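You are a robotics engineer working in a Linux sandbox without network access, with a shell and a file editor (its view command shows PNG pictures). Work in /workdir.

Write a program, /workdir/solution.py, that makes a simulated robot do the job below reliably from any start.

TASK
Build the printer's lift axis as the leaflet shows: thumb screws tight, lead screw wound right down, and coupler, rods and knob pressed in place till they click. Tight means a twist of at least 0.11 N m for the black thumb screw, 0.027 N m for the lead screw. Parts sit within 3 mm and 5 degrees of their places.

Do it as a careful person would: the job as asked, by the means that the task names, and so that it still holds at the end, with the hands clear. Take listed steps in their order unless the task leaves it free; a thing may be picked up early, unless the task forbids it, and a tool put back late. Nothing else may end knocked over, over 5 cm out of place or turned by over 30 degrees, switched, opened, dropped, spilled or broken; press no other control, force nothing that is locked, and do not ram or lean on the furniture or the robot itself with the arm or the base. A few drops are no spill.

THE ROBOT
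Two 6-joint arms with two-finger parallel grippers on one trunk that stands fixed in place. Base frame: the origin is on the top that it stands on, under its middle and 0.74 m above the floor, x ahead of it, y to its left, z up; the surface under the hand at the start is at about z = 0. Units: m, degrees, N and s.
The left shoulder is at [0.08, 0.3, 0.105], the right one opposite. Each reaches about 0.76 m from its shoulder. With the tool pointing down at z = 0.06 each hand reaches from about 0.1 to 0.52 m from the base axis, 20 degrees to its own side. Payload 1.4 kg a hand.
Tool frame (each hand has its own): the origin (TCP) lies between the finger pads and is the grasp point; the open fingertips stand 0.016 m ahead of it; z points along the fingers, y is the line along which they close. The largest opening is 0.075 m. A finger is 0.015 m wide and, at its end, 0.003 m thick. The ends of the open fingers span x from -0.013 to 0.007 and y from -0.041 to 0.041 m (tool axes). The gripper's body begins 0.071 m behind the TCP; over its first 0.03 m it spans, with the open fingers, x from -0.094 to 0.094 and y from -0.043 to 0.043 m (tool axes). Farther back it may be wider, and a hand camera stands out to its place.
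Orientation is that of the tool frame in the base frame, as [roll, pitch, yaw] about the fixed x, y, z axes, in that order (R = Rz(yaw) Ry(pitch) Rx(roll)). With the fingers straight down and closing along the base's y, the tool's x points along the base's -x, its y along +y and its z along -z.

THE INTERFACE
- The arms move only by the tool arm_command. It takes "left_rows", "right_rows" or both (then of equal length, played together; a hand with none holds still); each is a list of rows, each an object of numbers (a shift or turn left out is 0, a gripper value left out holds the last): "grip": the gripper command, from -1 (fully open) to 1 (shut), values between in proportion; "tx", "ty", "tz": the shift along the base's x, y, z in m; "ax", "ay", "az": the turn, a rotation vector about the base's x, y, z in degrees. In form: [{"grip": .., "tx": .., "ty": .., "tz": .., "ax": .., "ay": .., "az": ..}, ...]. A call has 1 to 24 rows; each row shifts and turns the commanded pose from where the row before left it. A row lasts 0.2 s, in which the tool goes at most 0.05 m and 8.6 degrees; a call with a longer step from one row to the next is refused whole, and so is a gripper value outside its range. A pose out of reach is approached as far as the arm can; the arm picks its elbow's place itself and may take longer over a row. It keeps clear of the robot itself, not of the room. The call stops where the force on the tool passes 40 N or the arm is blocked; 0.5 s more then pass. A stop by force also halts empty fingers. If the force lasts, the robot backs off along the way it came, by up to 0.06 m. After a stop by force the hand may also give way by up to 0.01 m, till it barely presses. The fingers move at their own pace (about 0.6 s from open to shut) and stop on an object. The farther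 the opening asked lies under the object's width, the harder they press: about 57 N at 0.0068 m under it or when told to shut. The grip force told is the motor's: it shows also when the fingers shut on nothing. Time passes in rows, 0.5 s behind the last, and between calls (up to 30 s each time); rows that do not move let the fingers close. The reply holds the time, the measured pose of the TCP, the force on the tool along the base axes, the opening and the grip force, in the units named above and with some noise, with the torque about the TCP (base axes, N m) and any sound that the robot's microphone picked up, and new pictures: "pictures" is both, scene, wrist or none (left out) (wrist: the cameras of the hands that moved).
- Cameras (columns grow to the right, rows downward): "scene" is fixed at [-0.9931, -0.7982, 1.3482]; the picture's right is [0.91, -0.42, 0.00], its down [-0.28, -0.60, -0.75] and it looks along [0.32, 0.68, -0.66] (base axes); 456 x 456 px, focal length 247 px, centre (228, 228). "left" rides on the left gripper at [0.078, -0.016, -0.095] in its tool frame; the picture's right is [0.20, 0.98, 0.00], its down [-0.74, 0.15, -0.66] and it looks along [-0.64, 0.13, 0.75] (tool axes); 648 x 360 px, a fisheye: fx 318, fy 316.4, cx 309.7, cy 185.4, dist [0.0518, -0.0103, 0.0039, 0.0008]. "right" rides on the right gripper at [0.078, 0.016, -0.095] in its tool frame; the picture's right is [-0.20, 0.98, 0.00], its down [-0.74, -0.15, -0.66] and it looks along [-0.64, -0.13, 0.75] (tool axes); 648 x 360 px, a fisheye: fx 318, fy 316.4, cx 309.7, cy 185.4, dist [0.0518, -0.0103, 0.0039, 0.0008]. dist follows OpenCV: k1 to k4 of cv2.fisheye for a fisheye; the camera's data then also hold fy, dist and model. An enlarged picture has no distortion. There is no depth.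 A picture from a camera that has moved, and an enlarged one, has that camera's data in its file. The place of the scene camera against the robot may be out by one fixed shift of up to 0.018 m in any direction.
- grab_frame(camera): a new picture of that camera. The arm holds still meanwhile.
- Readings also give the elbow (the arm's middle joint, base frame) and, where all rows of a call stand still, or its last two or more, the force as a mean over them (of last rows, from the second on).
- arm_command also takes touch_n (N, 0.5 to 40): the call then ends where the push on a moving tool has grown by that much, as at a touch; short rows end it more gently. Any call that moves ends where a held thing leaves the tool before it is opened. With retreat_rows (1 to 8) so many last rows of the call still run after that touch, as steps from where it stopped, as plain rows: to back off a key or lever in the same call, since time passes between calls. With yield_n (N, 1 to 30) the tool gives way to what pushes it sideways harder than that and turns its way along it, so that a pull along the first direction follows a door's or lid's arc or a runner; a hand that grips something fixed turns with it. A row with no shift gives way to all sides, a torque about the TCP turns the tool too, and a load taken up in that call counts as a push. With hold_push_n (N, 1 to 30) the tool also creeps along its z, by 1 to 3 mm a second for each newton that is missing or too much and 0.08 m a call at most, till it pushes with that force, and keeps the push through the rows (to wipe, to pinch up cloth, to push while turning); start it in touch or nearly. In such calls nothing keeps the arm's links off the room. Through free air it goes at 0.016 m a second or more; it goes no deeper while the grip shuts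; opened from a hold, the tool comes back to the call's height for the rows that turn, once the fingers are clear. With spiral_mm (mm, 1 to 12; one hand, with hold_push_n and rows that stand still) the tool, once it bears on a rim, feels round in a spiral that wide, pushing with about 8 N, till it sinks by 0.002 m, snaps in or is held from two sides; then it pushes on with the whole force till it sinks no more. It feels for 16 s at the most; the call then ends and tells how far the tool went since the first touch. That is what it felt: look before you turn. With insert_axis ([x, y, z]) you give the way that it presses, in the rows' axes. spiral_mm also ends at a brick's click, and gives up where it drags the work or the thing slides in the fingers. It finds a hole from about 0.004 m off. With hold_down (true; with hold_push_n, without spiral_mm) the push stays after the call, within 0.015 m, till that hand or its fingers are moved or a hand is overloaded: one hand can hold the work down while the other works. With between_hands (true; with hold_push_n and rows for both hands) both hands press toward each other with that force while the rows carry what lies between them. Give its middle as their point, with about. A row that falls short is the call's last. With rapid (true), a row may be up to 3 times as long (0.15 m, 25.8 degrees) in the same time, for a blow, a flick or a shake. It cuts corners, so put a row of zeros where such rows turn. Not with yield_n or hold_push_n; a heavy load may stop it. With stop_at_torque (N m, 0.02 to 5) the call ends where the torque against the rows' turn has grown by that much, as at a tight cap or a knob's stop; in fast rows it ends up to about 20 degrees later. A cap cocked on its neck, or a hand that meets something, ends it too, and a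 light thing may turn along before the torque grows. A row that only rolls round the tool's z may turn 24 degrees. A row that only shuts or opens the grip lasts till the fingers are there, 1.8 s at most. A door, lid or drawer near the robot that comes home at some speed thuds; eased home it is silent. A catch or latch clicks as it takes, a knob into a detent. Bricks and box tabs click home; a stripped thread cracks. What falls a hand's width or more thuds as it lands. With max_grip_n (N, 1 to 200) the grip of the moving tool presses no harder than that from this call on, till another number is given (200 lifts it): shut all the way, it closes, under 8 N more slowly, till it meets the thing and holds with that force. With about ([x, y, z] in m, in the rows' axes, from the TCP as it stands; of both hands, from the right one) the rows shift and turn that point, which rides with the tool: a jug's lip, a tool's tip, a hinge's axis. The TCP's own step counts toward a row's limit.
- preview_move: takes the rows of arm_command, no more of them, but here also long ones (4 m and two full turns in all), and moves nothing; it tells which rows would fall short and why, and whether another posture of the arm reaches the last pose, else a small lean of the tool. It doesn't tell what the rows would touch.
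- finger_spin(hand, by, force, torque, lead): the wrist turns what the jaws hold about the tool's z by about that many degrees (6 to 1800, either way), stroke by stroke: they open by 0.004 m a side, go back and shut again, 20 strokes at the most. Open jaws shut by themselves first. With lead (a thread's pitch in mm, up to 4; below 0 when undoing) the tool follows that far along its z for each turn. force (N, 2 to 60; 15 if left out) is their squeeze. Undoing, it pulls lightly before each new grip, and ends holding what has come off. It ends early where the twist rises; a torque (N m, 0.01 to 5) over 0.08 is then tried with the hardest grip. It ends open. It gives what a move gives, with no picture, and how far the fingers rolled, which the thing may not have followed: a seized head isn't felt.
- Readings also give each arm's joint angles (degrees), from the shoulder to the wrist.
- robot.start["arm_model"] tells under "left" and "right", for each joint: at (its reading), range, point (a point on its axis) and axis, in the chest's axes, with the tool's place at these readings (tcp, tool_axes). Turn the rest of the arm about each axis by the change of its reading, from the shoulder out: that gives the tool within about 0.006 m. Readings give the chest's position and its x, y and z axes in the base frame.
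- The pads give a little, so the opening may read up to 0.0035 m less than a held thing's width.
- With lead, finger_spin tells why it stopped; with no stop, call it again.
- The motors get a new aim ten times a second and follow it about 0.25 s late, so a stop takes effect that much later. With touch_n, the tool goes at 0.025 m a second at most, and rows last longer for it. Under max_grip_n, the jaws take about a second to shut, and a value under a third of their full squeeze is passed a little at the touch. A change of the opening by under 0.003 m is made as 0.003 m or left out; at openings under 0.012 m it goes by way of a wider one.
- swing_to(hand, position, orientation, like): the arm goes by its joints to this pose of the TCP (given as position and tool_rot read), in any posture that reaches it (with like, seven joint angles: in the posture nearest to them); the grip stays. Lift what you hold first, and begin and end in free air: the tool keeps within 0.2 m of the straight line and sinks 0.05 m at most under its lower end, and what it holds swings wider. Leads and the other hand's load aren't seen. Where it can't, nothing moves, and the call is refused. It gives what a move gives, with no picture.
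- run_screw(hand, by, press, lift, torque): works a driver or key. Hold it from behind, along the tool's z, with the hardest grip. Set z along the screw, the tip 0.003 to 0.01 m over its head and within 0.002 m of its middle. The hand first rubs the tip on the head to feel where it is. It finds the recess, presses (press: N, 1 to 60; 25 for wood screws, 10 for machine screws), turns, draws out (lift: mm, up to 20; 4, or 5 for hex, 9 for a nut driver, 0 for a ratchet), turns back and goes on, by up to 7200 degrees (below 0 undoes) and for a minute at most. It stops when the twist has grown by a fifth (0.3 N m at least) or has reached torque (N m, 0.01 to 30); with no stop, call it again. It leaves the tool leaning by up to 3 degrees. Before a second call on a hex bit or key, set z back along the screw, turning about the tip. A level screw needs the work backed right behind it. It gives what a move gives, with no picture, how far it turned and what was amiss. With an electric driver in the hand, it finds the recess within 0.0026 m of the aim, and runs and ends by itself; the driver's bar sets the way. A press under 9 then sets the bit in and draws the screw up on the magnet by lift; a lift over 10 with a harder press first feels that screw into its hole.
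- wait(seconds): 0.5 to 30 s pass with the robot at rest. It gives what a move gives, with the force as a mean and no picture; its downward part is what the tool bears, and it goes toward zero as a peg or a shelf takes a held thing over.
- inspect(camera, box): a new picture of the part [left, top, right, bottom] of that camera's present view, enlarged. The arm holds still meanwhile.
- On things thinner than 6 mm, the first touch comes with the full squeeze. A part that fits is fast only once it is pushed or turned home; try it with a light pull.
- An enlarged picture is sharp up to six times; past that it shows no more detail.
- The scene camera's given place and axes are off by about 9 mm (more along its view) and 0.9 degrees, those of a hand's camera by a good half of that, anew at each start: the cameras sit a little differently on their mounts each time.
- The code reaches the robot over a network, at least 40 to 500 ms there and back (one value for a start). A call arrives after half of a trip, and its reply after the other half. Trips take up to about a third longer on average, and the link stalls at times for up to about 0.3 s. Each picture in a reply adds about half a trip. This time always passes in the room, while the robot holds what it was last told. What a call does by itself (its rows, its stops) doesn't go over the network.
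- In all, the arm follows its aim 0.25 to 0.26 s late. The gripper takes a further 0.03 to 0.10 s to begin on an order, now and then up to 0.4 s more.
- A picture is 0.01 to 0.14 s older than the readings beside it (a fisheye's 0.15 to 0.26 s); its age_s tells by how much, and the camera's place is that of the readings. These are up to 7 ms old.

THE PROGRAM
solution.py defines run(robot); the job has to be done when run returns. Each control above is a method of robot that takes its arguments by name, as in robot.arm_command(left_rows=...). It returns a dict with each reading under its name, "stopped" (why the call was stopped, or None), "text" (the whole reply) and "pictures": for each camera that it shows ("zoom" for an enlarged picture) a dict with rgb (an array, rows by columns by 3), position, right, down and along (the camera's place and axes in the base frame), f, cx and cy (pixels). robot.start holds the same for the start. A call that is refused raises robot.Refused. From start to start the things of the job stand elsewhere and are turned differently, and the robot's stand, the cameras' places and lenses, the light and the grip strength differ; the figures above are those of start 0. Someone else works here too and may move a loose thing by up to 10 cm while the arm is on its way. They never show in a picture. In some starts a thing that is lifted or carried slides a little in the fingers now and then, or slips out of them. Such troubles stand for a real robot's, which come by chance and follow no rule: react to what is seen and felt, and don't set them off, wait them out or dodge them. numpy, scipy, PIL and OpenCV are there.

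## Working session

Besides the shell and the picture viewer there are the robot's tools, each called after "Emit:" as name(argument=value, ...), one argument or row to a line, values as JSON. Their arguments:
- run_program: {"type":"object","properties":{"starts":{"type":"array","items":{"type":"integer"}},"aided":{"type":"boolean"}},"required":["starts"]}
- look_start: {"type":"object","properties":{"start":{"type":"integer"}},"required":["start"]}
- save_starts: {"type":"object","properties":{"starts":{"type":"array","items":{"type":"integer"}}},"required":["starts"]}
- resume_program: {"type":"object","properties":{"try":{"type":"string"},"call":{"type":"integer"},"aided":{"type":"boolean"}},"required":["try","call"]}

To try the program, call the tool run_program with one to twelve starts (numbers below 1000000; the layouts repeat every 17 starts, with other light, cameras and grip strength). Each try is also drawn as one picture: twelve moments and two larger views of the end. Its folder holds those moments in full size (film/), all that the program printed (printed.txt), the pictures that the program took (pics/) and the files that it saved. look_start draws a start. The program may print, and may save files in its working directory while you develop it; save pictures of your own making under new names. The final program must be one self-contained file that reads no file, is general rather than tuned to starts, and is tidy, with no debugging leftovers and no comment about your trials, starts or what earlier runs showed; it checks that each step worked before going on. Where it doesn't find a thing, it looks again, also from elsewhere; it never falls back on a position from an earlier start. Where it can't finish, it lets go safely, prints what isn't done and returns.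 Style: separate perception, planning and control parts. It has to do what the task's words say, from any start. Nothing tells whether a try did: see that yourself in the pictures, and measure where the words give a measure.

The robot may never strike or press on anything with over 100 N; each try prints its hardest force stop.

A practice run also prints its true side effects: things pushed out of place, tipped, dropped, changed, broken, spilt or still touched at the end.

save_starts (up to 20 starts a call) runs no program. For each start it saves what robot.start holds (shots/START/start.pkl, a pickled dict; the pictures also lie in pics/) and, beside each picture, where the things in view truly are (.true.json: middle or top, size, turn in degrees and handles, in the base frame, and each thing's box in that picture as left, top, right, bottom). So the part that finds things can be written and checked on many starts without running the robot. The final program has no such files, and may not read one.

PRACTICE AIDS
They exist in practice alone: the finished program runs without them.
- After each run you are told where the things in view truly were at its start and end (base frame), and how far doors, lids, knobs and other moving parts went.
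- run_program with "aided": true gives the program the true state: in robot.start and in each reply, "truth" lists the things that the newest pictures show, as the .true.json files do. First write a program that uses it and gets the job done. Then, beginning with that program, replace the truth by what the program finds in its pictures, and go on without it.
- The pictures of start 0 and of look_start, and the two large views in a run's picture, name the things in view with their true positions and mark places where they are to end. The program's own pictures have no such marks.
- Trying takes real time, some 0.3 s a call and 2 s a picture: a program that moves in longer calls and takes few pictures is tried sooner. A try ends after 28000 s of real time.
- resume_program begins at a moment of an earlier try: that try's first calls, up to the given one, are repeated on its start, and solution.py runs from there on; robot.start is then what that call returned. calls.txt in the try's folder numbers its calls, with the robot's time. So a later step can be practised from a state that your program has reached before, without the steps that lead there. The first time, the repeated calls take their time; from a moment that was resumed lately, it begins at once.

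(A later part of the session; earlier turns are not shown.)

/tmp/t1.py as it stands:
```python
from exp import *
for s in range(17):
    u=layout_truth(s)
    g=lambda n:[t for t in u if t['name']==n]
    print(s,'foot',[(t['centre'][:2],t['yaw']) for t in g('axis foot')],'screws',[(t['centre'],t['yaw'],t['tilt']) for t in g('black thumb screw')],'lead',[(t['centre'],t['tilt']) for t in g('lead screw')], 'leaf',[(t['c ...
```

```bash
cd /workdir/dev; cat src/d_edges.py; sed -n 100,150p src/g_plan.py; sed -n 1,30p src/e_belief.py
```

```text
# ======================================================================================
# Perception
# ======================================================================================

class View:
    """A picture with its lens; points are given in the camera's own axes."""

    def __init__(self, picture, table_tint):
        self.rgb = np.ascontiguousarray(picture['rgb'])
        self.height, self.width = self.rgb.shape[:2]
        self.focal = np.array([picture['f'], picture.get('fy', picture['f'])], float)
        self.centre = np.array([picture['cx'], picture['cy']], float) - 0.5
        self.dist = picture.get('dist') if picture.get('model') == 'fisheye' else None
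        self.table_tint = table_tint
        self.smooth = cv2.GaussianBlur(self.rgb.astype(np.float32), (0, 0), 0.8)

    def bend(self, angle):
        k, a2 = self.dist, angle * angle
        return angle * (1 + a2 * (k[0] + a2 * (k[1] + a2 * (k[2] + a2 * k[3]))))

    def project(self, points):
        points = np.asarray(points, float)
        if self.dist is None:
            return self.centre + self.focal * points[..., :2] / np.maximum(points[..., 2:], 1e-4)
        r = np.maximum(np.linalg.norm(points[..., :2], axis=-1, keepdims=True), 1e-9)
        return self.centre + self.focal * points[..., :2] / r * self.bend(np.arctan2(r, points[..., 2:]))

    def rays(self, pixels):
        xy = (np.asarray(pixels, float) - self.centre) / self.focal
        if self.dist is None:
            return unit(np.concatenate([xy, np.ones_like(xy[..., :1])], -1))
        r = np.maximum(np.linalg.norm(xy, axis=-1, keepdims=True), 1e-9)
        angle = r.copy()
        for _ in range(6):
            angle = angle * r / self.bend(angle)
        return np.concatenate([xy / r * np.sin(angle), np.cos(angle)], -1)

    def holds(self, pixels, border=3):
        return ((pixels >= border) & (pixels < np.array([self.width, self.height]) - 1 - border)).all(-1)

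    def sample(self, pixels):
        pixels = pixels.astype(np.float32)
        return cv2.remap(self.smooth, pixels[..., 0], pixels[..., 1], cv2.INTER_LINEAR,
                         borderMode=cv2.BORDER_REPLICATE)

    def tones(self, rgb):
        """Redness and blueness against the table's wood, and the logarithm of brightness."""
        return tones_of(rgb) - np.r_[self.table_tint, 0.0]


def tones_of(rgb):
    log = np.log(np.asarray(rgb, np.float32) + 4)
    return np.stack([log[..., 0] - log[..., 1], log[..., 2] - log[..., 1], log.mean(-1)], -1)


def step(value, width):
    return 0.5 + 0.5 * np.tanh(value / width)


def likeness(colour, tones, at_rim=False):
    """How well the tones suit a material, from 0 to 1; near its rim a shiny part mirrors the table."""
    red, blue = tones[..., 0], tones[..., 1]
    if colour == 'teal':
        return step(-0.42 - red, 0.12) * step(0.72 - blue, 0.1)
    if colour in ('orange', 'red'):
        return step(red - 0.36, 0.12)
    if colour == 'blue':
        return step(blue - (0.2 if at_rim else 0.62), 0.15)
    if colour == 'gold':
        return step(-0.25 - blue, 0.12) * step(0.4 - red, 0.1)
    if colour in ('dark', 'slate', 'white', 'alloy'):
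        return step(red + 0.42, 0.1) * step(0.25 - red, 0.1) * step(blue + 0.2, 0.1) * step(0.7 - blue, 0.1)
    return np.ones(red.shape, np.float32)


VIVID = ('teal', 'orange', 'red', 'blue', 'gold')


class Outline:
    """Samples on a model's visible edges, with the material on either side of each and the side that is outside."""

    def __init__(self, points, tangents, before, after, outside, weight):
        self.points, self.tangents, self.outside, self.weight = points, tangents, outside, weight
        self.before, self.after = before, after

    def select(self, keep):
        return Outline(*(values[keep] for values in (self.points, self.tangents, self.before, self.after, self.outside, self.weight)))


def trace(bodies, rays):
    """Distance, material and face normal that each ray from the camera meets first."""
    depth, normal = np.full(len(rays), np.inf), np.zeros((len(rays), 3))
    material = np.full(len(rays), '', dtype='U8')
    for solids, T in bodies:
        eye, local = inverse(T)[:3, 3], rays @ T[:3, :3]
        for solid in solids:
            t, face = solid.cast(eye, local)
            near = t < depth
            if near.any():
                depth[near], material[near] = t[near], solid.colour
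                normal[near] = solid.normals[face[near]] @ T[:3, :3].T
                if solid.holes:
                    flat = np.flatnonzero(near & (face >= len(solid.normals) - 2))
                    material[flat[solid.in_hole(eye + t[flat, None] * local[flat], face[flat])]] = 'hole'
    return depth, material, normal


def visible_outline(solids, T, spacing, others=(), screens=()):
    """The edges of a part at T. Others are known bodies; nothing in front of screens counts."""
    eye = inverse(T)[:3, 3]
    points, tangents = [], []
    for solid in solids:
        p, t = solid.edges(eye, spacing)
        distance = np.linalg.norm(p - eye, axis=1)
        seen = np.ones(len(p), bool)
        for other in solids:
            if other is not solid:
                seen &= other.cast(eye, unit(p - eye))[0] > distance - 0.9 * MM
        points.append(p[seen])
        tangents.append(t[seen])
    points, tangents = np.vstack(points), np.vstack(tangents)
    P = apply(T, points)
    distance = np.linalg.norm(P, axis=1)
    across = unit(np.cross(P, tangents @ T[:3, :3].T)) * 0.7 * MM
    seen = np.ones(len(P), bool)
    for side in (-1, 1):
        rays = unit(P + side * across)
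        seen &= trace(others, rays)[0] > distance - 3 * MM
        seen &= trace(screens, unit(P + 2 * side * across))[0] > distance + 4 * MM
    d0, before, n0 = trace([(solids, T), *others], unit(P - across))
    d1, after, n1 = trace([(solids, T), *others], unit(P + across))
    drop = np.minimum(d1, 9) - np.minimum(d0, 9)
    crease = before == after
    seen &= ~(crease & (((n0 * n1).sum(1) > 0.8) | (before == '') | (before == 'hole')))
    weight = np.where(crease, 0.35, np.where((before == 'hole') | (after == 'hole'), 0.5, 1.0))
    mirrored = ((before == 'gold') & (after == 'orange')) | ((before == 'orange') & (after == 'gold'))
    weight[mirrored] = 0.15
    return Outline(points, tangents, before, after, np.sign(drop) * (np.abs(drop) > 0.004), weight).select(seen)


def edge_scores(view, outline, pixels, normals, reach):
    """For each sample, how much each place along its normal looks like its edge."""
    pitch = max(1.0, reach / 24)
    offsets = np.arange(-int(reach / pitch) - 3, int(reach / pitch) + 4) * pitch
    lines = pixels[:, None] + offsets[:, None] * normals[:, None]
    along = normals[:, None, ::-1] * [-2.0, 2.0]
    rgb = (view.sample(lines) + view.sample(lines + along) + view.sample(lines - along)) / 3
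    log = np.log(rgb + 25)
    slope = np.sqrt(((log[:, 4:-2] - log[:, 2:-4]) ** 2).mean(-1))
    tones = view.tones(rgb)
    before, after = tones[:, :-6], tones[:, 6:]
    gate = np.ones(slope.shape, np.float32)
    for own, other, inner, outer in ((outline.before, outline.after, before, after),
                                     (outline.after, outline.before, after, before)):
        for colour in set(own) - {'', 'hole'}:
            rows = own == colour
            gate[rows] *= 0.04 + 0.96 * likeness(colour, inner[rows], at_rim=True)
            rows = rows & (other != colour) & (other != 'hole')
            contrast = inner[rows] - outer[rows]
            if colour in VIVID:
                gate[rows] *= 1 - 0.9 * likeness(colour, outer[rows])
            elif colour in ('dark', 'slate'):
                plain = ~np.isin(other[rows], (*VIVID, 'dark'))[:, None]
                gate[rows] *= np.where(plain, 0.03 + 0.97 * step(-0.1 - contrast[..., 2], 0.1), 1)
            elif colour in ('white', 'alloy'):
                bare = (other[rows] == '')[:, None]
                gate[rows] *= np.where(bare, 0.25 + 0.75 * step(contrast[..., 1] - 0.03, 0.04), 1)
    peak = np.zeros(slope.shape, bool)
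    peak[:, 1:-1] = (slope[:, 1:-1] >= slope[:, :-2]) & (slope[:, 1:-1] > slope[:, 2:])
    bend = np.ones_like(slope)
    bend[:, 1:-1] = np.maximum(2 * slope[:, 1:-1] - slope[:, :-2] - slope[:, 2:], 1e-6)
    places = np.tile(offsets[3:-3], (len(slope), 1))
    places[:, 1:-1] += pitch * np.clip((slope[:, 2:] - slope[:, :-2]) / (2 * bend[:, 1:-1]), -0.5, 0.5)
    score = peak * gate * slope ** 2 / (slope ** 2 + 0.06 ** 2) * np.minimum(1, 0.5 + 2 * slope)
    return places, score * view.holds(lines[:, 3:-3], 1), pitch


def edge_motion(view, outline, T):
    """Pixels and normals of the samples, and how a twist of the part and a swelling of its outline move them along these."""
    P = apply(T, outline.points)
    pixels = view.project(P)
    gradient = np.stack([(view.project(P + 1e-5 * e) - pixels) / 1e-5 for e in np.eye(3)], -1)
    across = unit(np.cross(P, outline.tangents @ T[:3, :3].T))
    direction = np.einsum('nij,nj->ni', gradient, outline.tangents @ T[:3, :3].T)
    normals = unit(direction[:, ::-1] * [-1, 1])
    normals *= np.sign(np.einsum('ni,nij,nj->n', normals, gradient, across))[:, None]
    g = np.einsum('ni,nij->nj', normals, gradient) @ T[:3, :3]
    usable = view.holds(pixels) & (P[:, 2] > 0.02) & (np.linalg.norm(direction, axis=1) * P[:, 2] > 0.15 * view.focal[0])
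    return pixels, normals, np.c_[g, np.cross(outline.points, g), outline.outside * np.linalg.norm(g, axis=1)], usable


class Fit:
    """A part's pose in the camera, the information on its twist, and the share of edges found."""

    def __init__(self, pose, information, support, samples):
        self.pose, self.information, self.support, self.samples = pose, information, support, samples

    def merit(self):
        return self.support * self.samples / (self.samples + 15)


def fit_edges(view, outline_at, guess, covariance, roughness=0.2 * MM):
    """Moves a model from its guessed pose until its edges lie on those of the picture."""
    T, rng, covariance = guess, np.random.default_rng(0), np.pad(covariance, (0, 1))
    covariance[6, 6] = (0.6 * roughness) ** 2
    prior = np.linalg.inv(covariance)
    failed = Fit(guess, np.zeros((6, 6)), 0.0, 0)
    reach = None
    for _ in range(6):
        outline = outline_at(T)
        pixels, normals, J, usable = edge_motion(view, outline, T)
        if usable.sum() < 12:
            return failed
        outline, pixels, normals, J = outline.select(usable), pixels[usable], normals[usable], J[usable]
        scale = view.focal[0] / norm(apply(T, outline.points.mean(0)))
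        fine = max(0.6, roughness * scale)
        first = reach is None
        if first:
            reach = float(np.clip(2.5 * np.sqrt(((J @ covariance) * J).sum(1)).mean(), 5 * fine, 150))
        last = not first and reach <= 5 * fine
        places, score, pitch = edge_scores(view, outline, pixels, normals, reach)
        offset = np.r_[to_twist(inverse(guess) @ T), 0.0]
        blur = max(fine, reach / 10)
        starts = [np.zeros(7)]
        if first:
            starts += best_twists(score, pitch, outline.weight, J, covariance, blur, rng)
        results = [settle(places, score, outline.weight, J, prior, offset, d,
                          (2 * blur, blur, blur, max(fine, blur / 2)), fine) for d in starts]
        d, _, information, support = max(results, key=lambda r: r[1])
        T = T @ from_twist(d)
        if last:
            break
        reach = max(5 * fine, reach / 3)
    information -= np.outer(information[6], information[6]) / (information[6, 6] + prior[6, 6])
    return Fit(T, information[:6, :6], support, len(J))


def best_twists(score, pitch, weight, J, covariance, blur, rng):
    """The most promising of many random twists."""
    width = 2 * int(1.2 * blur / pitch) + 1
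    field = cv2.blur(cv2.dilate(score.astype(np.float32), np.ones((1, width))), (width, 1))
    field[:, [0, -1]] = 0
    rows = np.arange(len(J))[::max(1, len(J) // 150)]
    draws = rng.standard_normal((3000, 7))
    twists = draws @ np.linalg.cholesky(covariance).T
    columns = np.clip(np.rint(twists @ J[rows].T / pitch).astype(int) + score.shape[1] // 2, 0, score.shape[1] - 1)
    merit = field[rows, columns] @ weight[rows] / weight[rows].sum() - 0.002 * (draws ** 2).sum(1)
    return list(twists[np.argsort(-merit)[:8]])


def settle(places, score, weight, J, prior, offset, d, widths, fine):
    """Alternates between choosing an edge for each sample and solving for the twist."""
    rows = np.arange(len(J))
    share = min(1.0, 14 / weight.sum())
    for width in (*widths, widths[-1]):
        pull = score * np.exp(-0.5 * ((places - (J @ d)[:, None]) / width) ** 2)
        best = pull.argmax(1)
        strength = pull[rows, best]
        w = weight * strength / (strength + 0.15) * share / (0.6 * fine) ** 2
        information = J.T @ (J * w[:, None])
        d = np.linalg.solve(information + prior, J.T @ (w * places[rows, best]) - prior @ offset)
    merit = strength @ weight / weight.sum() - 0.002 * (d + offset) @ prior @ (d + offset)
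    hit = (score * (np.abs(places - (J @ d)[:, None]) < 2 * fine)).max(1) > 0.12
    return d, merit, information, float(hit @ weight / weight.sum())
        self.belief, self.hand, self.blocks, self.other = belief, hand, blocks + TRUNK, other or parked_shoulder(OTHER[hand])
        self.fingers = finger_balls(opening)
        self.on_tool = np.vstack([self.fingers, hand_balls(hand)] + ([] if cargo is None else [cargo]))
        self.bare = len(self.fingers) + len(hand_balls(hand))

    def slack(self, q):
        """Degrees left to the nearest joint limit; negative beyond it."""
        reading = q - self.belief.errors[self.hand][0]
        return np.nan_to_num(np.minimum(reading - LOWEST, HIGHEST - reading).min(-1), nan=-90.0)

    def clearance(self, q):
        """The least gap between the arm and anything else, for each posture. The body needs more."""
        q = np.atleast_2d(q)
        centres, radii = arm_balls(self.belief.links(self.hand, q), self.on_tool)
        count = len(self.on_tool)
        moving = np.r_[:count, count + BELOW_ELBOW:len(radii)]
        gap = gaps(centres[:, moving], radii[moving], self.blocks).min(1)
        gap = np.minimum(gap, wrist_reach(q) - 0.055)
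        coarse = np.r_[:6, 8:len(self.fingers) - 4:3, len(self.fingers) - 4:count]
        own = count + np.arange(BELOW_ELBOW)
        apart = np.linalg.norm(centres[:, coarse, None] - centres[:, None, own], axis=-1)
        gap = np.minimum(gap, (apart - radii[coarse, None] - radii[own]).min((1, 2)) - 0.006)
        close = np.flatnonzero(np.minimum(*(np.linalg.norm(centres[:, 0, :2] - axis, axis=1) for axis in (0, shoulder(self.hand)[:2]))) < 0.26)
        if len(close):
            guarded = guard_gap(self.hand, q[close] - self.belief.errors[self.hand][0], self.on_tool[coarse[coarse < self.bare]])
            gap[close] = np.minimum(gap[close], guarded - self.belief.shyness)
        mine = np.r_[coarse, count + BELOW_ELBOW - 2:len(radii)]
        apart = cdist(centres[:, mine].reshape(-1, 3), self.other[0]) - self.other[1]
        return np.minimum(gap, (apart.min(1).reshape(len(q), -1) - radii[mine]).min(1) - 0.02 - self.belief.shyness)

    def ill_luck(self, q):
        """A cost for postures like those at which something has just gone wrong."""
        away = np.linalg.norm((q[:, None] - np.reshape(self.belief.unlucky[self.hand], (-1, 6))) * JOINT_SWEEP, axis=-1)
        return 0.8 * np.exp(-(away / 0.07) ** 2).sum(1)

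    def postures(self, poses, least_slack=2.0):
        """Joint angles and clearance for tool poses; the clearance is -1 out of reach."""
        q = self.belief.solve(self.hand, poses)
        gap = np.full(q.shape[:-1], -1.0)
        reachable = self.slack(q) >= least_slack
        if reachable.any():
            chosen = q[reachable]
            gap[reachable] = np.concatenate([self.clearance(chosen[i:i + 120]) for i in range(0, len(chosen), 120)])
        return q, gap

    def route(self, start, goal, berth=0.018):
        """Postures that lead from start to goal in straight legs of the joints, or None.

        The way keeps a berth from all things, but near its ends only as much as these have. Where none
        is soon found, the legs that the arm has lately come by count as short."""
        rng, nodes = np.random.default_rng(0), np.array([start, goal])


class Belief:
    """A Kalman filter over the arms' errors and the poses of the cameras and parts.

    Each frame rides on a parent: the base, a hand or another part. An arm moves as if its stand
    were a little off its place, and a joint's true angle is its reading plus an offset, a sag under
    weight, its play, and a rest that changes with posture.
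    """

    JOINT_ERRORS = np.array([[1.5, 0.6, 0.6, 3.5, 3.5, 3.5], [0.0, 0.04, 0.06, 0.3, 0.4, 0.3],
                             [0.06, 0.03, 0.03, 0.05, 0.06, 0.06], [0.06, 0.04, 0.04, 0.07, 0.08, 0.1]])
    USUAL_ERRORS = np.array([np.zeros(6), [0.0, 0.06, 0.06, 0.45, 0.6, 0.2],
                             [-0.13, -0.02, -0.01, -0.02, -0.03, -0.05], np.zeros(6)])

    def __init__(self):
        self.covariance = np.zeros((0, 0))
        self.slots, self.parent, self.local = {}, {}, {}
        self.errors, self.reading, self.play, self.load = {}, {}, {}, {}
        self.unlucky, self.trodden, self.shyness = {hand: [] for hand in HANDS}, {hand: [] for hand in HANDS}, 0.0
        for hand in HANDS:
            self.allot(hand, np.diag(self.JOINT_ERRORS.ravel() ** 2))
            self.errors[hand] = self.USUAL_ERRORS.copy()
            self.put(hand + ' stand', 'base', shift(*shoulder(hand)) @ turn(Y, -0.7), spread([16, 6, 6], [0.6, 0.7, 0.1]))
            self.play[hand], self.load[hand] = np.zeros(6), 0.0

    def allot(self, name, covariance):
        if name not in self.slots:
            size = len(self.covariance)
            self.slots[name] = slice(size, size + len(covariance))
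```

```bash
cd /workdir/dev; cat exp.py harness.py rs.sh ed.py t1.py lib.py; sed -n 1,98p src/g_plan.py | head -100; grep -n "shyness" -r src exp.py
```

```text
"""dev helpers for aided experiments"""
from lib import *
class X_: pass
def setup(robot):
    TRACE.open();x=Job(robot);TRACE.link=x.link;TRACE.truth=robot.start.get('truth',[]);TRACE.seen.append(TRACE.truth);TRACE.note=note
    return x
def layout_truth(s):
    import glob;u=[]
    for f in sorted(glob.glob('/workdir/shots/%d/pics/*.true.json'%(s%17))):
        d=json.load(open(f));d=d if isinstance(d,list) else d.get('things',d)
        u+=[t for t in d if not any(t['name']==v['name'] and norm(np.subtract(t['centre'],v['centre']))<0.005 for v in u)]
    return u
def all_truth():
    u=[]
    for d in TRACE.seen[::-1]:
        for k in set(t['name'] for t in d):
            have=[v for v in u if v['name']==k];most=2 if k in('black thumb screw','guide rod','stop sleeve','brass bushing','leaflet') else 1
            for t in d:
                if t['name']==k and sum(v['name']==k for v in u)<most and not any(norm(np.subtract(t['centre'],v['centre']))<0.02 for v in have): u.append(t)
    return u
def true_pose(t):
    k=TRUE[t['name']];T=on_table(*t['centre'][:2],t['yaw']+90*(k=='strap'),t['centre'][2])@turn(Y,t['tilt'])
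    return T@shift(*-middle_of(k))
def from_truth(x,truth):
    b=x.belief;x.planner.clutter=[]
    for t in truth:
        if t['name'] in TRUE:
            k=TRUE[t['name']];n=k
            if k in('screw','rod','sleeve','bushing'): n=k+(' 2' if k+' 1' in b.local else ' 1')
            if k=='foot' and k in b.local: continue
            T=true_pose(t)
            if t['tilt']==0 and k not in('rod','lead screw','screw'): T[2,3]=0
            b.put(n,'base',T,resting_doubts(n,T)[0]*6)
        elif t['name']=='leaflet': x.planner.clutter.append(Block(on_table(*t['centre'][:2],t['yaw'],t['centre'][2]),np.array(t['size'])/2))
        else: x.planner.clutter.append(Block(on_table(*t['centre'][:2],t['yaw'],t['centre'][2]),np.array(t['size'])/2))
    if not any(t['name']=='leaflet' for t in truth): x.planner.clutter.append(Block(shift(0.6,0.3,0.13),(0.1,0.45,0.135)))
    L=b.pose('lead screw');b.put('stand','base',on_table(L[0,3],L[1,3],90),spread([2,2,0.2],[0.1,0.1,0.5]))
def lift(x):
    for h in HANDS:
        a=x.arms[h];p=a.pose()[:3,3]
        a.glide(shift(p[0],p[1],0.14)@turn(Y,-3)@frame(a.pose()[:3,:3]),rest=0);a.glide(shift(p[0]-0.01,p[1],0.23)@turn(Y,-20)@frame(a.pose()[:3,:3]),pace=1,rest=0)
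        a.glide(shift(min(p[0],0.26),p[1],0.23)@frame(a.pose()[:3,:3]),pace=1,rest=0)
def calibrate(x,h,n=7):
    b=x.belief;x.eyes.measure_fingers(h)
    F=b.pose('foot')[:3,3]+[0,0,0.02];sp=x.planner.space(h)
    P=viewing_poses(b.local[camera_of(h)],F,[0.2,0.26,0.32],[40,50,60,70,80],np.arange(0,360,10),[14],[-25,0,25]);q,g=sp.postures(P,6)
    ok=(g>=0.0299)&(P[:,2,3]>0.115)&(P[:,0,3]<0.33);q=q[ok];P=P[ok];w=np.array([1,1,1,1,1,0.6])
    first=np.argmax(P[:,2,3]-0.001*np.linalg.norm(q-x.arms[h].joints(),axis=1));ch=[first]
    while len(ch)<n: ch.append(np.argmax(cdist(q*w,q[ch]*w).min(1)))
    order=[ch.pop(0)]
    while ch: order.append(ch.pop(int(np.argmin(cdist(q[[order[-1]]],q[ch])[0]))))
    for k,i in enumerate(order):
        x.hands.travel(h,q[i],0.028)
        if k==0:
            v=x.eyes.wide(h);T=b.relative(camera_of(h),'foot')[0]
            m=(likeness('teal',v.tones(cv2.blur(v.smooth,(3,3))))>0.5).astype(np.uint8);_,lab,stt,cen=cv2.connectedComponentsWithStats(m)
            c0=v.project(apply(T,[0,0,0.02]));j=1+np.argmax(stt[1:,4]/(100+np.linalg.norm(cen[1:]-c0,axis=1)))
            G=frame(Rotation.from_rotvec(np.cross(v.rays(c0),v.rays(cen[j]))).as_matrix())@T
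            b.constrain(camera_of(h),'foot',G,np.linalg.inv(spread(6,10)))
        x.eyes.measure(h,'foot')
    report(x,h)
def report(x,h):
    b=x.belief;TRACE.say(h,'errors',b.errors[h].round(2).tolist(),'mount',b.local[camera_of(h)][:3,3].round(4),'sd',np.sqrt(np.diag(b.relative('base',h)[2])).round(4))
def truth_of(x,name):
    p=apply(x.belief.pose(name),middle_of(name));c=[t for t in TRACE.truth if TRUE.get(t['name'])==kind_of(name)]
    if not c: return None
    t=min(c,key=lambda t:norm(t['centre']-p));return (t['centre'],t['yaw'],t['tilt'],'est',p.round(4).tolist(),round(yaw_of(x.belief.pose(name)),1),round(lean_of(x.belief.pose(name)),1))
def snap(x,h,name,tag):
    b=x.belief;T=b.relative(camera_of(h),name)[0];c=corners_of(shape_of(name));v=x.eyes.close(h,apply(T,c+0.012*np.sign(c-middle_of(name))))
    if v is not None: cv2.imwrite(tag+'.jpg',v.rgb[::-1,::-1,::-1])

def save(x,name):
    r=x.link.robot;x.link.robot=None;pickle.dump((x,TRACE.calls),open(name+'.ck','wb'));x.link.robot=r;TRACE.say('CHECKPOINT',name,TRACE.calls)
def restore(robot,run,name):
    TRACE.open();x,TRACE.calls=pickle.load(open(rundir(run)+'/'+name+'.ck','rb'));x.link.robot=robot;TRACE.note=note;TRACE.link=x.link;TRACE.truth=robot.start.get('truth',[])
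    return patch(x)
def guarded(f):
    import traceback
    def run(robot):
        try: f(robot)
        except Exception: TRACE.say('CRASH',traceback.format_exc());print(traceback.format_exc()[-300:])
    return run
def steps(x,names):
    for n in names:
        for k in range(3):
            try:
                if n not in x.belief.local: raise Missing(n)
                h=x.belief.parent[n] if x.belief.parent[n] in HANDS else x.job.fetch(n);break
            except Missing as e: TRACE.say('MISSING',e);x.job.finder.search(n)
            except Setback as e: TRACE.say('SETBACK',e)
        else: raise Setback('gave up')
        save(x,'held '+n)
        x.job.put(h,n,SEATS[n]);TRACE.say('truth',n,truth_of(x,n),truth_of(x,'foot'))
        save(x,n)
def note(j):
    """true misfits of the parts on the foot (newest truth)"""
    tr=all_truth();F=[t for t in tr if t['name']=='axis foot'];out=[]
    if not F or 'foot' not in j.belief.local: return ''
    F=F[0];T=on_table(*F['centre'][:2],F['yaw'])
    if abs(wrap(yaw_of(j.belief.pose('foot'))-F['yaw']))>90: T=T@turn(Z,180)
    for n in [n for n in SEATS if j.belief.parent.get(n)=='foot'][-2:]:
        p=apply(T@SEATS[n].pose,middle_of(n));c=[t for t in tr if TRUE.get(t['name'])==kind_of(n)]
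        if c: t=min(c,key=lambda t:norm(t['centre']-p));out.append('%s %s/%d'%(n,((t['centre']-p)*1e3).round().astype(int).tolist(),t['tilt']))
    if len(j.steps)>1 and j.steps[0][0].startswith('turn the foot'): compare(j)
    return 'foot %s %d | '%(F['centre'][:2],F['yaw'])+' | '.join(out)
def compare(x):
    b=x.belief;tr=all_truth();out=[]
    for n in b.parts():
        p=apply(b.pose(n),middle_of(n));c=[t for t in tr if TRUE.get(t['name'])==kind_of(n)]
        if c: t=min(c,key=lambda t:norm(t['centre']-p));out.append('%s %s %d/%d'%(n,((p-t['centre'])*1e3).round().astype(int).tolist(),lean_of(b.pose(n)),t['tilt']))
    TRACE.say('COMPARE',' | '.join(out),'ABSENT',[n for n in SEATS if n not in b.local])
def ck(run,n=None):
    f=rundir(run)+'/%s.ck'%n if n else sorted(__import__('glob').glob(rundir(run)+'/*.ck'))[-1]
    x,_=pickle.load(open(f,'rb'));return patch(x)
def patch(x):
    if not hasattr(x.belief,'unlucky'): x.belief.unlucky={h:[] for h in HANDS}
    if not hasattr(x.belief,'shyness'): x.belief.shyness=0.0
    if not hasattr(x.finder,'disturbed'): x.finder.disturbed=set()
    if not hasattr(x.belief,'trodden'): x.belief.trodden={h:[] for h in HANDS}
    x.planner.margins=MARGINS[0]
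    if not hasattr(x.finder,'rolling'): x.finder.rolling={};x.finder.link=x.link;x.finder.shots=[]
    if not hasattr(x.finder,'glances'): x.finder.glances=[]
    for a in x.hands.arms.values():
        if not hasattr(a,'astray'): a.astray=False
    if not hasattr(x.finder,'table_ends'): x.finder.table_ends=(-9,9)
    return x
def start_number(): return int(__import__('os').getcwd().split('start')[-1].split('_')[0])
def slippery(seed,share=1.0):
    """dev: make the belief wrong as if the part had slid"""
    rng=np.random.default_rng(seed);take=Hands.take
    def bad(self,name,move):
        take(self,name,move)
        if name=='foot' or rng.uniform()>share: return
        b=self.belief;down=rng.uniform(2,12 if is_long(name) else 5.5)*MM;side=rng.uniform(-3,3)*MM;ang=rng.uniform(1,6)*rng.choice([-1,1])
        old=b.local[name];b.local[name]=shift(*PINCH)@shift(side,0,0)@turn(Y,ang)@shift(*-PINCH)@old@shift(z=down)
        TRACE.say('FAKE SLIDE',name,'to find',(to_twist(inverse(b.local[name])@old)*[1e3,1e3,1e3,57.3,57.3,57.3]).round(1))
    Hands.take=bad
def dropping(seed,share=1.0,kinds=None,at=None,weak=0.5):
    """dev: loosen the grip for a moment during a carry, once for each part"""
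    rng=np.random.default_rng(seed);travel=Hands.travel;done=set()
    def bad(self,hand,q,berth=0.018):
        name=self.belief.held_by(hand);arm=self.arms[hand]
        if name and name!='foot' and name not in done and (kinds is None or kind_of(name) in kinds):
            done.add(name);route=self.planner.space(hand).route(arm.joints(),q,berth)
            if rng.uniform()<share and route is not None:
                P=np.vstack([arm.joints(),route]);L=np.r_[0,np.cumsum(np.linalg.norm(np.diff(P,axis=0)*JOINT_SWEEP,axis=1))];s=L[-1]*(at or rng.uniform(0.1,0.95))
                k=np.searchsorted(L,s);mid=np.array([np.interp(s,L,j) for j in P.T])
                for p in [*P[1:k],mid]: arm.follow([p],0.6,rest=0)
                TRACE.say('FAKE DROP',name,'from',self.belief.pose(name)[:3,3].round(3),'foot',self.belief.pose('foot')[:2,3].round(3))
                if is_long(name) and rng.uniform()<weak: arm.grip(0.0,1);self.link.call('wait',seconds=1.0)
                else: arm.grip(self.hold[hand].width+0.004,200)
                arm.grip(0.0,200)
                if arm.opening()<0.5*self.hold[hand].width: raise Setback('left the tool')
                for p in P[k:]: arm.follow([p],0.6,rest=0)
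                return
        travel(self,hand,q,berth)
    Hands.travel=bad
import sys; sys.path.insert(0,'/workdir/dev')
from exp import *
@guarded
def run(robot):
    x=setup(robot);x.run();TRACE.say('END',note(x))
#!/bin/bash
# rs.sh RUN CK [hook code] : writes a resume script
cat > /workdir/solution.py <<EOF
import sys; sys.path.insert(0,'/workdir/dev')
from exp import *
import lib
@guarded
def run(robot):
    x=restore(robot,'$1','$2');${3:-pass}
    x.run();TRACE.say('END',note(x))
EOF
def path(f): return '/workdir/dev/'+(f if '/' in f or not f[1]=='_' else 'src/'+f)+('' if f.endswith('.py') else '.py')
def sub(f,*pairs):
    p=path(f);s=open(p).read()
    for a,b in zip(pairs[::2],pairs[1::2]):
        assert s.count(a)==1,(s.count(a),a)
        s=s.replace(a,b)
    open(p,'w').write(s)
def cut(f,a,b,new):
    p=path(f);s=open(p).read()
    assert s.count(a)==1,(s.count(a),a)
    i=s.index(a);j=s.index(b,i+1) if b else len(s);open(p,'w').write(s[:i]+new+s[j:])
from exp import *
import glob,re
def fits(run,name,good=True):
    out=[]
    for l in open(rundir(run)+'/log.txt'):
        m=re.search(r'fit#(\d+) (\w+) (.*?) sup ([\d.]+) n (\d+)',l)
        if m and m[3]==name and ('BAD' not in l or not good): out.append((int(m[1]),float(m[4]),int(m[5])))
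    return out
def rect(f,z,w,h,k=5):
    xs,ys=np.meshgrid(np.arange(-w,w,1/k),np.arange(-h,h,1/k));P=np.stack([xs*MM,ys*MM,np.full(xs.shape,z*MM)],-1)
    return f['view'].sample(f['view'].project(apply(f['pose'],P))).clip(0,255).astype(np.uint8)
if __name__=='__main__':
    ims=[]
    for run in ('060_start125','060_start122','060_start124'):
        F=fits(run,'top block');print(run,F[:8])
        f=getfit(run,F[1][0]);ims.append(cv2.resize(rect(f,19,20,20,10),(400,400)))
    for run in ('060_start125','060_start122','060_start124'):
        F=fits(run,'knob');print(run,F[:8])
        f=getfit(run,F[1][0]);ims.append(rect(f,17,20,20,10))
    for i in (312,332,346):
        f=getfit('060_start120',i);print(i,f['name'],inverse(f['pose'])[:3,3])
        if f['name']=='top block': ims.append(cv2.resize(rect(f,18,60,60,4),(400,400)))
    show(ims,3,flip=False)
import glob as _g, os as _o, pickle, time, json, sys, resource, traceback
for _f in sorted(_g.glob('/workdir/dev/src/*.py')):
    exec(compile(open(_f).read(), _f, 'exec'))
np.set_printoptions(precision=4, suppress=True, linewidth=200)
from mont import mont
def load(n): return pickle.load(open(_g.glob('/workdir/runs/%s*/log.pkl'%n)[0],'rb'))
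def cam_pose(p): return frame(Rotation.from_matrix(np.array([p['right'],p['down'],p['along']]).T).as_matrix(),p['position'])
def tool_pose(s,h): return frame(Rotation.from_euler('xyz',s[h+'_tool_rot'],degrees=True).as_matrix(),s[h+'_position'])
def tint0(rgb):
    t=tones_of(cv2.blur(rgb,(5,5)))[::4,::4].reshape(-1,3)
    m=(t[:,0]>0.05)&(t[:,0]<0.45)&(t[:,1]<-0.25)&(t[:,1]>-0.8)&(t[:,2]>3.8)
    return np.median(t[m,:2],0) if m.sum()>50 else np.array([0.22,-0.45])
def draw(img,view,outline,T,col=(0,255,0),k=1):
    for p in view.project(apply(T,outline.points)):
        if np.abs(p).max()<5000: cv2.circle(img,(int(round(((p[0]+.5)*k-.5)*8)),int(round(((p[1]+.5)*k-.5)*8))),8,col,-1,cv2.LINE_AA,3)
    return img
def show(ims,cols,size=None,flip=True,name='/tmp/a.png'):
    cv2.imwrite(name,mont([np.ascontiguousarray(i[::-1,::-1,::-1] if flip else i[...,::-1]) for i in ims],cols,size))
class Tracer:
    """dev only: text log + pickled fits"""
    def __init__(s): s.f=None; s.n=0; s.link=None; s.calls=0; s.keep=True; s.quiet=(); s.seen=[]; s.note=lambda j:''
    def open(s): s.f=open('log.txt','w'); _o.makedirs('fits',exist_ok=True)
    def say(s,*a):
        if s.f: print('[%d %.0f]'%(s.calls,s.link.clock() if s.link else 0),*a,file=s.f,flush=True)
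    def __call__(s,what,**k):
        if not s.f or what in s.quiet: return
        if what=='call':
            s.calls+=1;r=k['reply']
            s.last=r
            if 'truth' in r:
                s.truth=r['truth']
                if s.truth: s.seen.append(s.truth)
            extra=[l for l in r.get('text','').splitlines() if not l.startswith(('clock','left_','right_','chest','left joints','right joints','stops so far','stopped in')) and k['control'] not in('inspect','grab_frame')]
            if extra or r.get('stopped'): s.say('  reply',k['control'],{a:b for a,b in k['arguments'].items() if 'rows' not in a},r.get('stopped'),extra)
        elif what=='settle':
            s.settles=getattr(s,'settles',[])+[k]
        elif what=='settled':
            if len(s.settles)>=5 and norm(s.settles[-1]['miss'])>1.0: s.say('SETTLE',[u['miss'].tolist() for u in s.settles],'dq',s.settles[-1]['dq'],'q',k['q'].round(),'F',k['F'])
            s.settles=[]
        elif what=='step':
            j=k['job'];s.link=j.link;s.say('STEP',k['title'],'cpu %.0f rss %d'%(time.process_time(),resource.getrusage(0).ru_maxrss/1e3),s.note(j))
            r=j.link.robot;j.link.robot=None;pickle.dump((j,s.calls),open('%04d.ck'%s.calls,'wb'));j.link.robot=r
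        elif what=='mishap':
            e=k['error'];s.say('MISHAP',type(e).__name__,e,[f.name for f in traceback.extract_tb(e.__traceback__)][1:] if isinstance(e,Setback) else traceback.format_exc())
        elif what=='survey': pickle.dump(dict(shots=k['shots'],b=s.link.belief.__dict__,truth=s.seen),open('log.pkl','wb'))
        elif what=='fit':
            f=k['fit'];d=to_twist(inverse(k['guess'])@f.pose)*[1e3,1e3,1e3,57.3,57.3,57.3]
            s.say('fit#%d'%s.n,k['hand'],k['name'],'sup %.2f n %d surprise %.1f'%(f.support,f.samples,k['surprise']),'' if k['good'] else 'BAD',d.round(1))
            if s.keep:
                v=k['view'];px=lambda T:v.project(apply(T,k['outline_at'](T).points))
                cv2.imwrite('fits/%d.jpg'%s.n,v.rgb[...,::-1],[cv2.IMWRITE_JPEG_QUALITY,97])
                pickle.dump(dict(name=k['name'],hand=k['hand'],guess=k['guess'],prior=k['prior'],pose=f.pose,info=f.information,sup=f.support,px=px(f.pose),px0=px(k['guess']),lens=(v.focal,v.centre,v.dist,v.table_tint),
                    around=[(n,inverse(s.link.belief.pose(camera_of(k['hand'])))@s.link.belief.pose(n)) for n in list(s.link.belief.local)+list(HANDS)],open={h:s.link.opening(h) for h in HANDS},cam=s.link.belief.pose(camera_of(k['hand'])),q=s.link.belief.reading[k['hand']],play=s.link.belief.play[k['hand']]),open('fits/%d.pkl'%s.n,'wb'))
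            s.n+=1
        else: s.say(what,*['%s=%s'%(a,np.round(b,4) if isinstance(b,(np.ndarray,float)) else b) for a,b in k.items()])
TRACE=Tracer()
def rundir(n): return sorted(_g.glob('/workdir/runs/%s*'%n))[0]
def getfit(run,i):
    d=rundir(run);f=pickle.load(open(f'{d}/fits/{i}.pkl','rb'));rgb=cv2.imread(f'{d}/fits/{i}.jpg')[...,::-1];fo,c,dist,tint=f['lens']
    f['view']=View(dict(rgb=rgb,f=fo[0],fy=fo[1],cx=c[0]+.5,cy=c[1]+.5,dist=dist,model='fisheye' if dist is not None else ''),tint);return f
def fit_around(f):
    others=[(shape_of(n),T) for n,T in f['around'] if n!=f['name'] and kind_of(n) in SHAPES and norm(T[:3,3]-f['pose'][:3,3])<0.2]
    return others,[(finger_bodies(f['open'][n]),T) for n,T in f['around'] if n in HANDS]
TRUE={'axis foot':'foot','lift motor':'motor','motor strap':'strap','black thumb screw':'screw','shaft coupler':'coupler','guide rod':'rod','stop sleeve':'sleeve','lift carriage':'carriage','brass bushing':'bushing','lead screw':'lead screw','top block':'top block','jog knob':'knob'}


# ======================================================================================
# Planning
# ======================================================================================

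class Clutter:
    """All that stands on the table beside the known parts, from its height on each cell of a map."""

    def __init__(self, table):
        self.cell, self.ground = 2 * table.CELL, table.grid[1::2, 1::2] - table.CELL / 2
        self.heights, self.hollows = (cv2.dilate(layer, np.ones((2, 2)))[1::2, 1::2] for layer in table.heights())
        self.low, self.levels = np.r_[self.ground[0, 0], 0.0], np.arange(0, 0.33, self.cell)
        self.extent = (np.r_[self.heights.shape, len(self.levels)] - 1) * self.cell / 2
        self.pose = shift(*self.low + self.extent)
        self.erase(TRUNK, 0.03)

    def erase(self, blocks, margin):
        """Takes the cells under and round known things out of the clutter."""
        ground = np.c_[self.ground.reshape(-1, 2), np.zeros(self.heights.size)]
        self.clear(np.min([block.distance(ground) for block in blocks], 0).reshape(self.heights.shape) < margin)

    def thin(self, table):
        """Takes the cells out of the clutter that a newer map shows bare, and the slivers left beside them."""
        seen, votes = table.level(0.004)
        bare = ((seen > 0.7) & (votes['wood'] > 0.5 * seen))[1::2, 1::2]
        broad = cv2.morphologyEx(((self.heights > 0) & ~bare).astype(np.uint8), cv2.MORPH_OPEN, np.ones((3, 3)))
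        self.clear((broad == 0) & (cv2.dilate((bare & (self.heights > 0)).astype(np.uint8), np.ones((5, 5))) > 0))

    def clear(self, cells):
        self.heights[cells] = 0
        free = (self.heights[..., None] <= self.levels) | (self.levels > 0) & (self.levels < self.hollows[..., None])
        self.field = distance_transform_edt(free) * self.cell - self.cell / 2

    def carve(self, point, radius):
        """Takes a ball out of the clutter."""
        cells = np.moveaxis(np.indices(self.field.shape), 0, -1) * self.cell + self.low
        self.field = np.maximum(self.field, radius - np.linalg.norm(cells - point, axis=-1))

    def distance(self, points):
        return map_coordinates(self.field, ((points - self.low) / self.cell).T, order=1, mode='nearest')


TRUNK = [Block(shift(0, 0, 0.25), (0.042, 0.042, 0.25), True),
         Block(np.eye(4), (0.062, 0.062, 0.015), True),
         *(Block(shift(*shoulder(hand)), (0.044, 0.044, 0.064), True) for hand in HANDS),
         *(Block(shift(*shoulder(hand)), (0.038, 0.102, 0.012)) for hand in HANDS)]
WIDE_BERTH = 0.03
FOOTING = Block(np.eye(4), (0.040, 0.113, 0.081))
BRACKET = Block(shift(0.0134, 0, 0.0326), (0.0284, 0.014, 0.0185))


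def guard_gap(hand, q, balls):
    """How far balls on the tool stay outside the room that the robot's own guard keeps free, at these readings."""
    frames = chain(hand, q)
    centres = arm_balls(frames, balls)[0][:, :len(balls)]
    at_shoulder = (centres - shoulder(hand)).reshape(-1, 3)
    slope = np.abs(at_shoulder) @ [0, 0.539, 0.842] - 0.101
    on_bracket = ((centres - frames[:, 0, None, :3, 3]) @ frames[:, 0, :3, :3]).reshape(-1, 3)
    gap = np.min([np.maximum(FOOTING.distance(at_shoulder), slope), BRACKET.distance(on_bracket) - 0.026,
                  np.linalg.norm(centres[..., :2], axis=-1).ravel() - 0.05], 0)
    return (gap.reshape(len(q), -1) - balls[:, 3]).min(1)


def gaps(centres, radii, blocks):
    """How far each ball is from the table and the blocks, up to a wide berth."""
    points, radius = centres.reshape(-1, 3), np.broadcast_to(radii, centres.shape[:-1]).ravel()
    gap = np.minimum(points[:, 2] - radius, WIDE_BERTH)
    if len(points):
        reach = radius + WIDE_BERTH
        low, high = (points - reach[:, None]).T.copy(), (points + reach[:, None]).T.copy()
        least, most = low.min(1), high.max(1)
        for block in blocks:
            a, b = block.pose[:3, 3] - block.extent, block.pose[:3, 3] + block.extent
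            if (b > least).all() and (a < most).all():
                near = np.flatnonzero((low[2] < b[2]) & (low[0] < b[0]) & (high[0] > a[0])
                                      & (low[1] < b[1]) & (high[1] > a[1]))
                gap[near] = np.minimum(gap[near], block.distance(points[near]) - radius[near])
    return gap.reshape(centres.shape[:-1])


def body_balls(belief, hand, q, opening):
    """Balls of an arm at one or more postures, as the other arm must avoid them."""
    fingers = finger_balls(opening)
    centres, radii = arm_balls(belief.links(hand, q), np.vstack([fingers[-26:], fingers[:20:3], hand_balls(hand)]))
    return centres.reshape(-1, 3), np.broadcast_to(radii, centres.shape[:-1]).ravel()


@functools.cache
def parked_shoulder(hand):
    """Balls of an arm that stay in the other's way also when it is parked."""
    centres, radii = arm_balls(chain(hand, mirrored(hand, PARKED)), np.zeros((0, 4)))
    return centres[:5], radii[:5] - 0.004


class Space:
    """The room as one arm meets it, with its fingers at some opening and perhaps a part in them."""

src/e_belief.py:20:        self.unlucky, self.trodden, self.shyness = {hand: [] for hand in HANDS}, {hand: [] for hand in HANDS}, 0.0
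src/g_plan.py:125:            gap[close] = np.minimum(gap[close], guarded - self.belief.shyness)
src/g_plan.py:128:        return np.minimum(gap, (apart.min(1).reshape(len(q), -1) - radii[mine]).min(1) - 0.02 - self.belief.shyness)
src/h_control.py:41:        self.belief.shyness = min(0.012, self.belief.shyness + 0.003 * ("robot's body" in text or 'other arm' in text))
exp.py:117:    if not hasattr(x.belief,'shyness'): x.belief.shyness=0.0
```

```bash
cd /workdir/dev; cat src/b_tparts.py
```

```text
def bar(colour, z0, z1, holes=()):
    return Solid(octagon(116, 34, 8), z0, z1, colour, holes=holes, bevel=0.7)


POST_Y, ROD_X = 31.0, 42.0
RIPPLE, THREAD_END = 2 * MM, 94.5 * MM
SHAPES = {
    'foot': [Solid(octagon(150, 86, 6), 2, 8, 'dark', bevel=0.7),
             Solid(octagon(116, 54.2, 8), 8, 28, 'teal', bevel=0.7,
                   holes=[octagon(42.7, 42.7, 3.5), disc(10.1, ROD_X), disc(10.1, -ROD_X)]),
             *(Solid(disc(14, 0, y), 8, 45.4, 'teal', holes=[disc(5.6, 0, y)], bevel=0.7) for y in (POST_Y, -POST_Y))],
    'motor': [Solid(octagon(42, 42, 4), 0, 8.5, 'alloy'), Solid(octagon(41.8, 41.8, 6), 8.5, 29.6, 'dark'),
              Solid(octagon(42, 42, 4), 29.6, 38, 'alloy',
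                    holes=[disc(3, x, y) for x in (-15.5, 15.5) for y in (-15.5, 15.5)]),
              Solid(disc(22.3), 38, 40, 'alloy'), Solid(disc(5), 40, 60, 'steel')],
    'strap': [Solid(octagon(78, 34, 7), 0, 8.2, 'orange', bevel=0.7,
                    holes=[disc(22.4), disc(5.2, POST_Y), disc(5.2, -POST_Y)])],
    'screw': [Solid(disc(4.8), 0, 16, 'steel'), Solid(disc(9.8), 16, 21, 'dark'), Solid(disc(16.4), 21, 32, 'dark')],
    'coupler': [Solid(disc(19), 0, 25, 'blue', bevel=0.8, holes=[disc(8.8)], under=[disc(5.6)])],
    'rod': [Solid(disc(10), 0, 159, 'steel', bevel=0.1), Solid(disc(10.05), 159, 167.8, 'dark', bevel=0.1),
            Solid(disc(9.95), 167.8, 168.8, 'steel', bevel=0.1), Solid(disc(7.6), 168.8, 170, 'steel', bevel=0.1)],
    'sleeve': [Solid(disc(20), 0, 60, 'white', holes=[disc(11.8)], under=[disc(11.8)])],
    'carriage': [bar('orange', 0, 16, [disc(14.9, ROD_X), disc(14.9, -ROD_X)]),
                 Solid(disc(21.5), 16, 20.2, 'gold', holes=[disc(10.3)])],
    'bushing': [Solid(disc(14.8), 0, 15, 'gold'), Solid(disc(21), 15, 24, 'gold', holes=[disc(11.7)])],
    'lead screw': [Solid(disc(8), 0, 135, 'steel')],
    'top block': [bar('teal', 0, 18), Solid(disc(22), 18, 19, 'steel', holes=[disc(8.5)])],
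    'knob': [Solid(disc(25.2), 0, 17, 'red', under=[disc(9)])],
    'stand': [Solid(octagon(220, 42, 4), 0, 4.5, 'slate'),
              Solid(octagon(196, 25, 4), 4.5, 25.5, 'slate',
                    holes=[disc(11.5, 84), disc(11.5, 42), disc(9.3), disc(5.4, -42), disc(5.4, -84)])],
}


def kind_of(name):
    return name.rstrip(' 12')


def shape_of(name):
    return SHAPES[kind_of(name)]


def bounds(solids):
    """Lowest and highest corner of the box round the solids."""
    corners = np.vstack([np.c_[s.outline, np.full(len(s.outline), z)] for s in solids for z in (s.z0, s.z1)])
    return corners.min(0), corners.max(0)


def middle_of(name):
    return sum(bounds(shape_of(name))) / 2


def corners_of(solids):
    return np.array(list(itertools.product(*np.array(bounds(solids)).T)))


class Block:
    """A box or an upright cylinder (in its own frame) that the arms keep clear of."""

    def __init__(self, pose, half, is_round=False):
        self.pose, self.half, self.is_round = pose, np.array(half, float), is_round
        self.extent = np.abs(pose[:3, :3]) @ self.half

    def distance(self, points):
        over = np.abs((points - self.pose[:3, 3]) @ self.pose[:3, :3])
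        if self.is_round:
            over = np.c_[np.hypot(over[:, 0], over[:, 1]) - self.half[0], over[:, 2] - self.half[2]]
        else:
            over -= self.half
        return np.sqrt((np.maximum(over, 0) ** 2).sum(1)) + np.minimum(over.max(1), 0)


def blocks_of(name, pose):
    found = []
    for solid in shape_of(name):
        low, high = bounds([solid])
        found.append(Block(pose @ shift(*(low + high) / 2), (high - low) / 2, solid.circle is not None))
    return found


def part_balls(name):
    """Balls (x, y, z, radius) that fill a part."""
    balls = []
    for solid in shape_of(name):
        low, high = bounds([solid])
        radius = float(np.clip((high - low).min() / 2, 0.004, 0.011))
        spans = [np.linspace(a + radius, b - radius, 1 + int((b - a) / radius / 2)) if b - a > 2.4 * radius
                 else [(a + b) / 2] for a, b in zip(low, high)]
        balls += [(*centre, radius) for centre in itertools.product(*spans)]
    return np.array(balls)


BARS = ('carriage', 'top block')
SYMMETRY = {'foot': 2, 'motor': 4, 'strap': 2, 'carriage': 2, 'top block': 2, 'stand': 2}


def symmetry_of(name):
    """How many turns about its upright axis leave a part the same; 0 for a round one."""
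    return SYMMETRY.get(kind_of(name), 0)


def roughness_of(name):
    """How far a part's outline strays from its model; knurled ones stray more."""
    return (0.4 if kind_of(name) in ('screw', 'knob') else 0.2) * MM


def top_of(name):
    return bounds(shape_of(name))[1] * Z


def is_long(name):
    return top_of(name)[2] > 0.1


def end_for_end(name):
    return shift(*top_of(name)) @ turn(Y, 180)


def main_solid(name):
    return max(shape_of(name), key=lambda solid: np.prod(np.subtract(*bounds([solid])[::-1])))


def heart_of(name):
    return sum(bounds([main_solid(name)])) / 2


def reach_of(name):
    return float(np.linalg.norm(corners_of(shape_of(name)) - heart_of(name), axis=1).max())


def is_lying(pose):
    return 30 < lean_of(pose) < 150


def can_roll(name, pose):
    return is_lying(pose) and not symmetry_of(name)


def is_upside_down(name, pose):
    """Whether a round part stands on its head."""
    return not symmetry_of(name) and lean_of(pose) > 150


def yaws_of(name, rest, step_):
    """Turns about the vertical, so many degrees apart, that tell a part's poses in one way of resting apart."""
    if is_lying(rest):
        return np.arange(0, 360, step_)
    return np.arange(0, 360 / symmetry_of(name), step_) if symmetry_of(name) else np.zeros(1)


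TUMBLES = {'motor': [(Y, 90)], 'strap': [(X, 90)], 'carriage': [(X, 90), (Y, 180)], 'top block': [(X, 90), (Y, 180)]}


def laid_down(name, T):
    """A part turned as T is, with its lowest corner on the table and its heart over the origin."""
    return moved(T, -np.r_[apply(T, heart_of(name))[:2], apply(T, corners_of(shape_of(name)))[:, 2].min()])


def stood_on_end(name):
    return laid_down(name, turn(Y, 90 * (name in BARS)))


def resting_poses(name):
    """The ways a part can rest on the table, as frames from the spot under its heart; upright first."""
    if symmetry_of(name):
        return [np.eye(4)] + [laid_down(name, turn(*tumble)) for tumble in TUMBLES.get(name, ())]
    profile = np.array([(side * s.circle[2], z) for s in shape_of(name) for side in (-1, 1) for z in (s.z0, s.z1)])
    hull, poses = ConvexHull(profile), []
    for (out, up, offset), (a, b) in zip(hull.equations, hull.simplices):
        if out > -1e-6 and norm(profile[a] - profile[b]) > max(0.008, 0.3 * -offset, 0.1 * np.ptp(profile[:, 1])):
            T = shift(z=-offset) @ turn(Y, np.degrees(np.arctan2(out, -up)))
            poses.append(moved(T, -apply(T, heart_of(name)) * [1, 1, 0]))
    return [T for T in sorted(poses, key=lean_of) if lean_of(T) < 150 or kind_of(name) != 'sleeve']
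```

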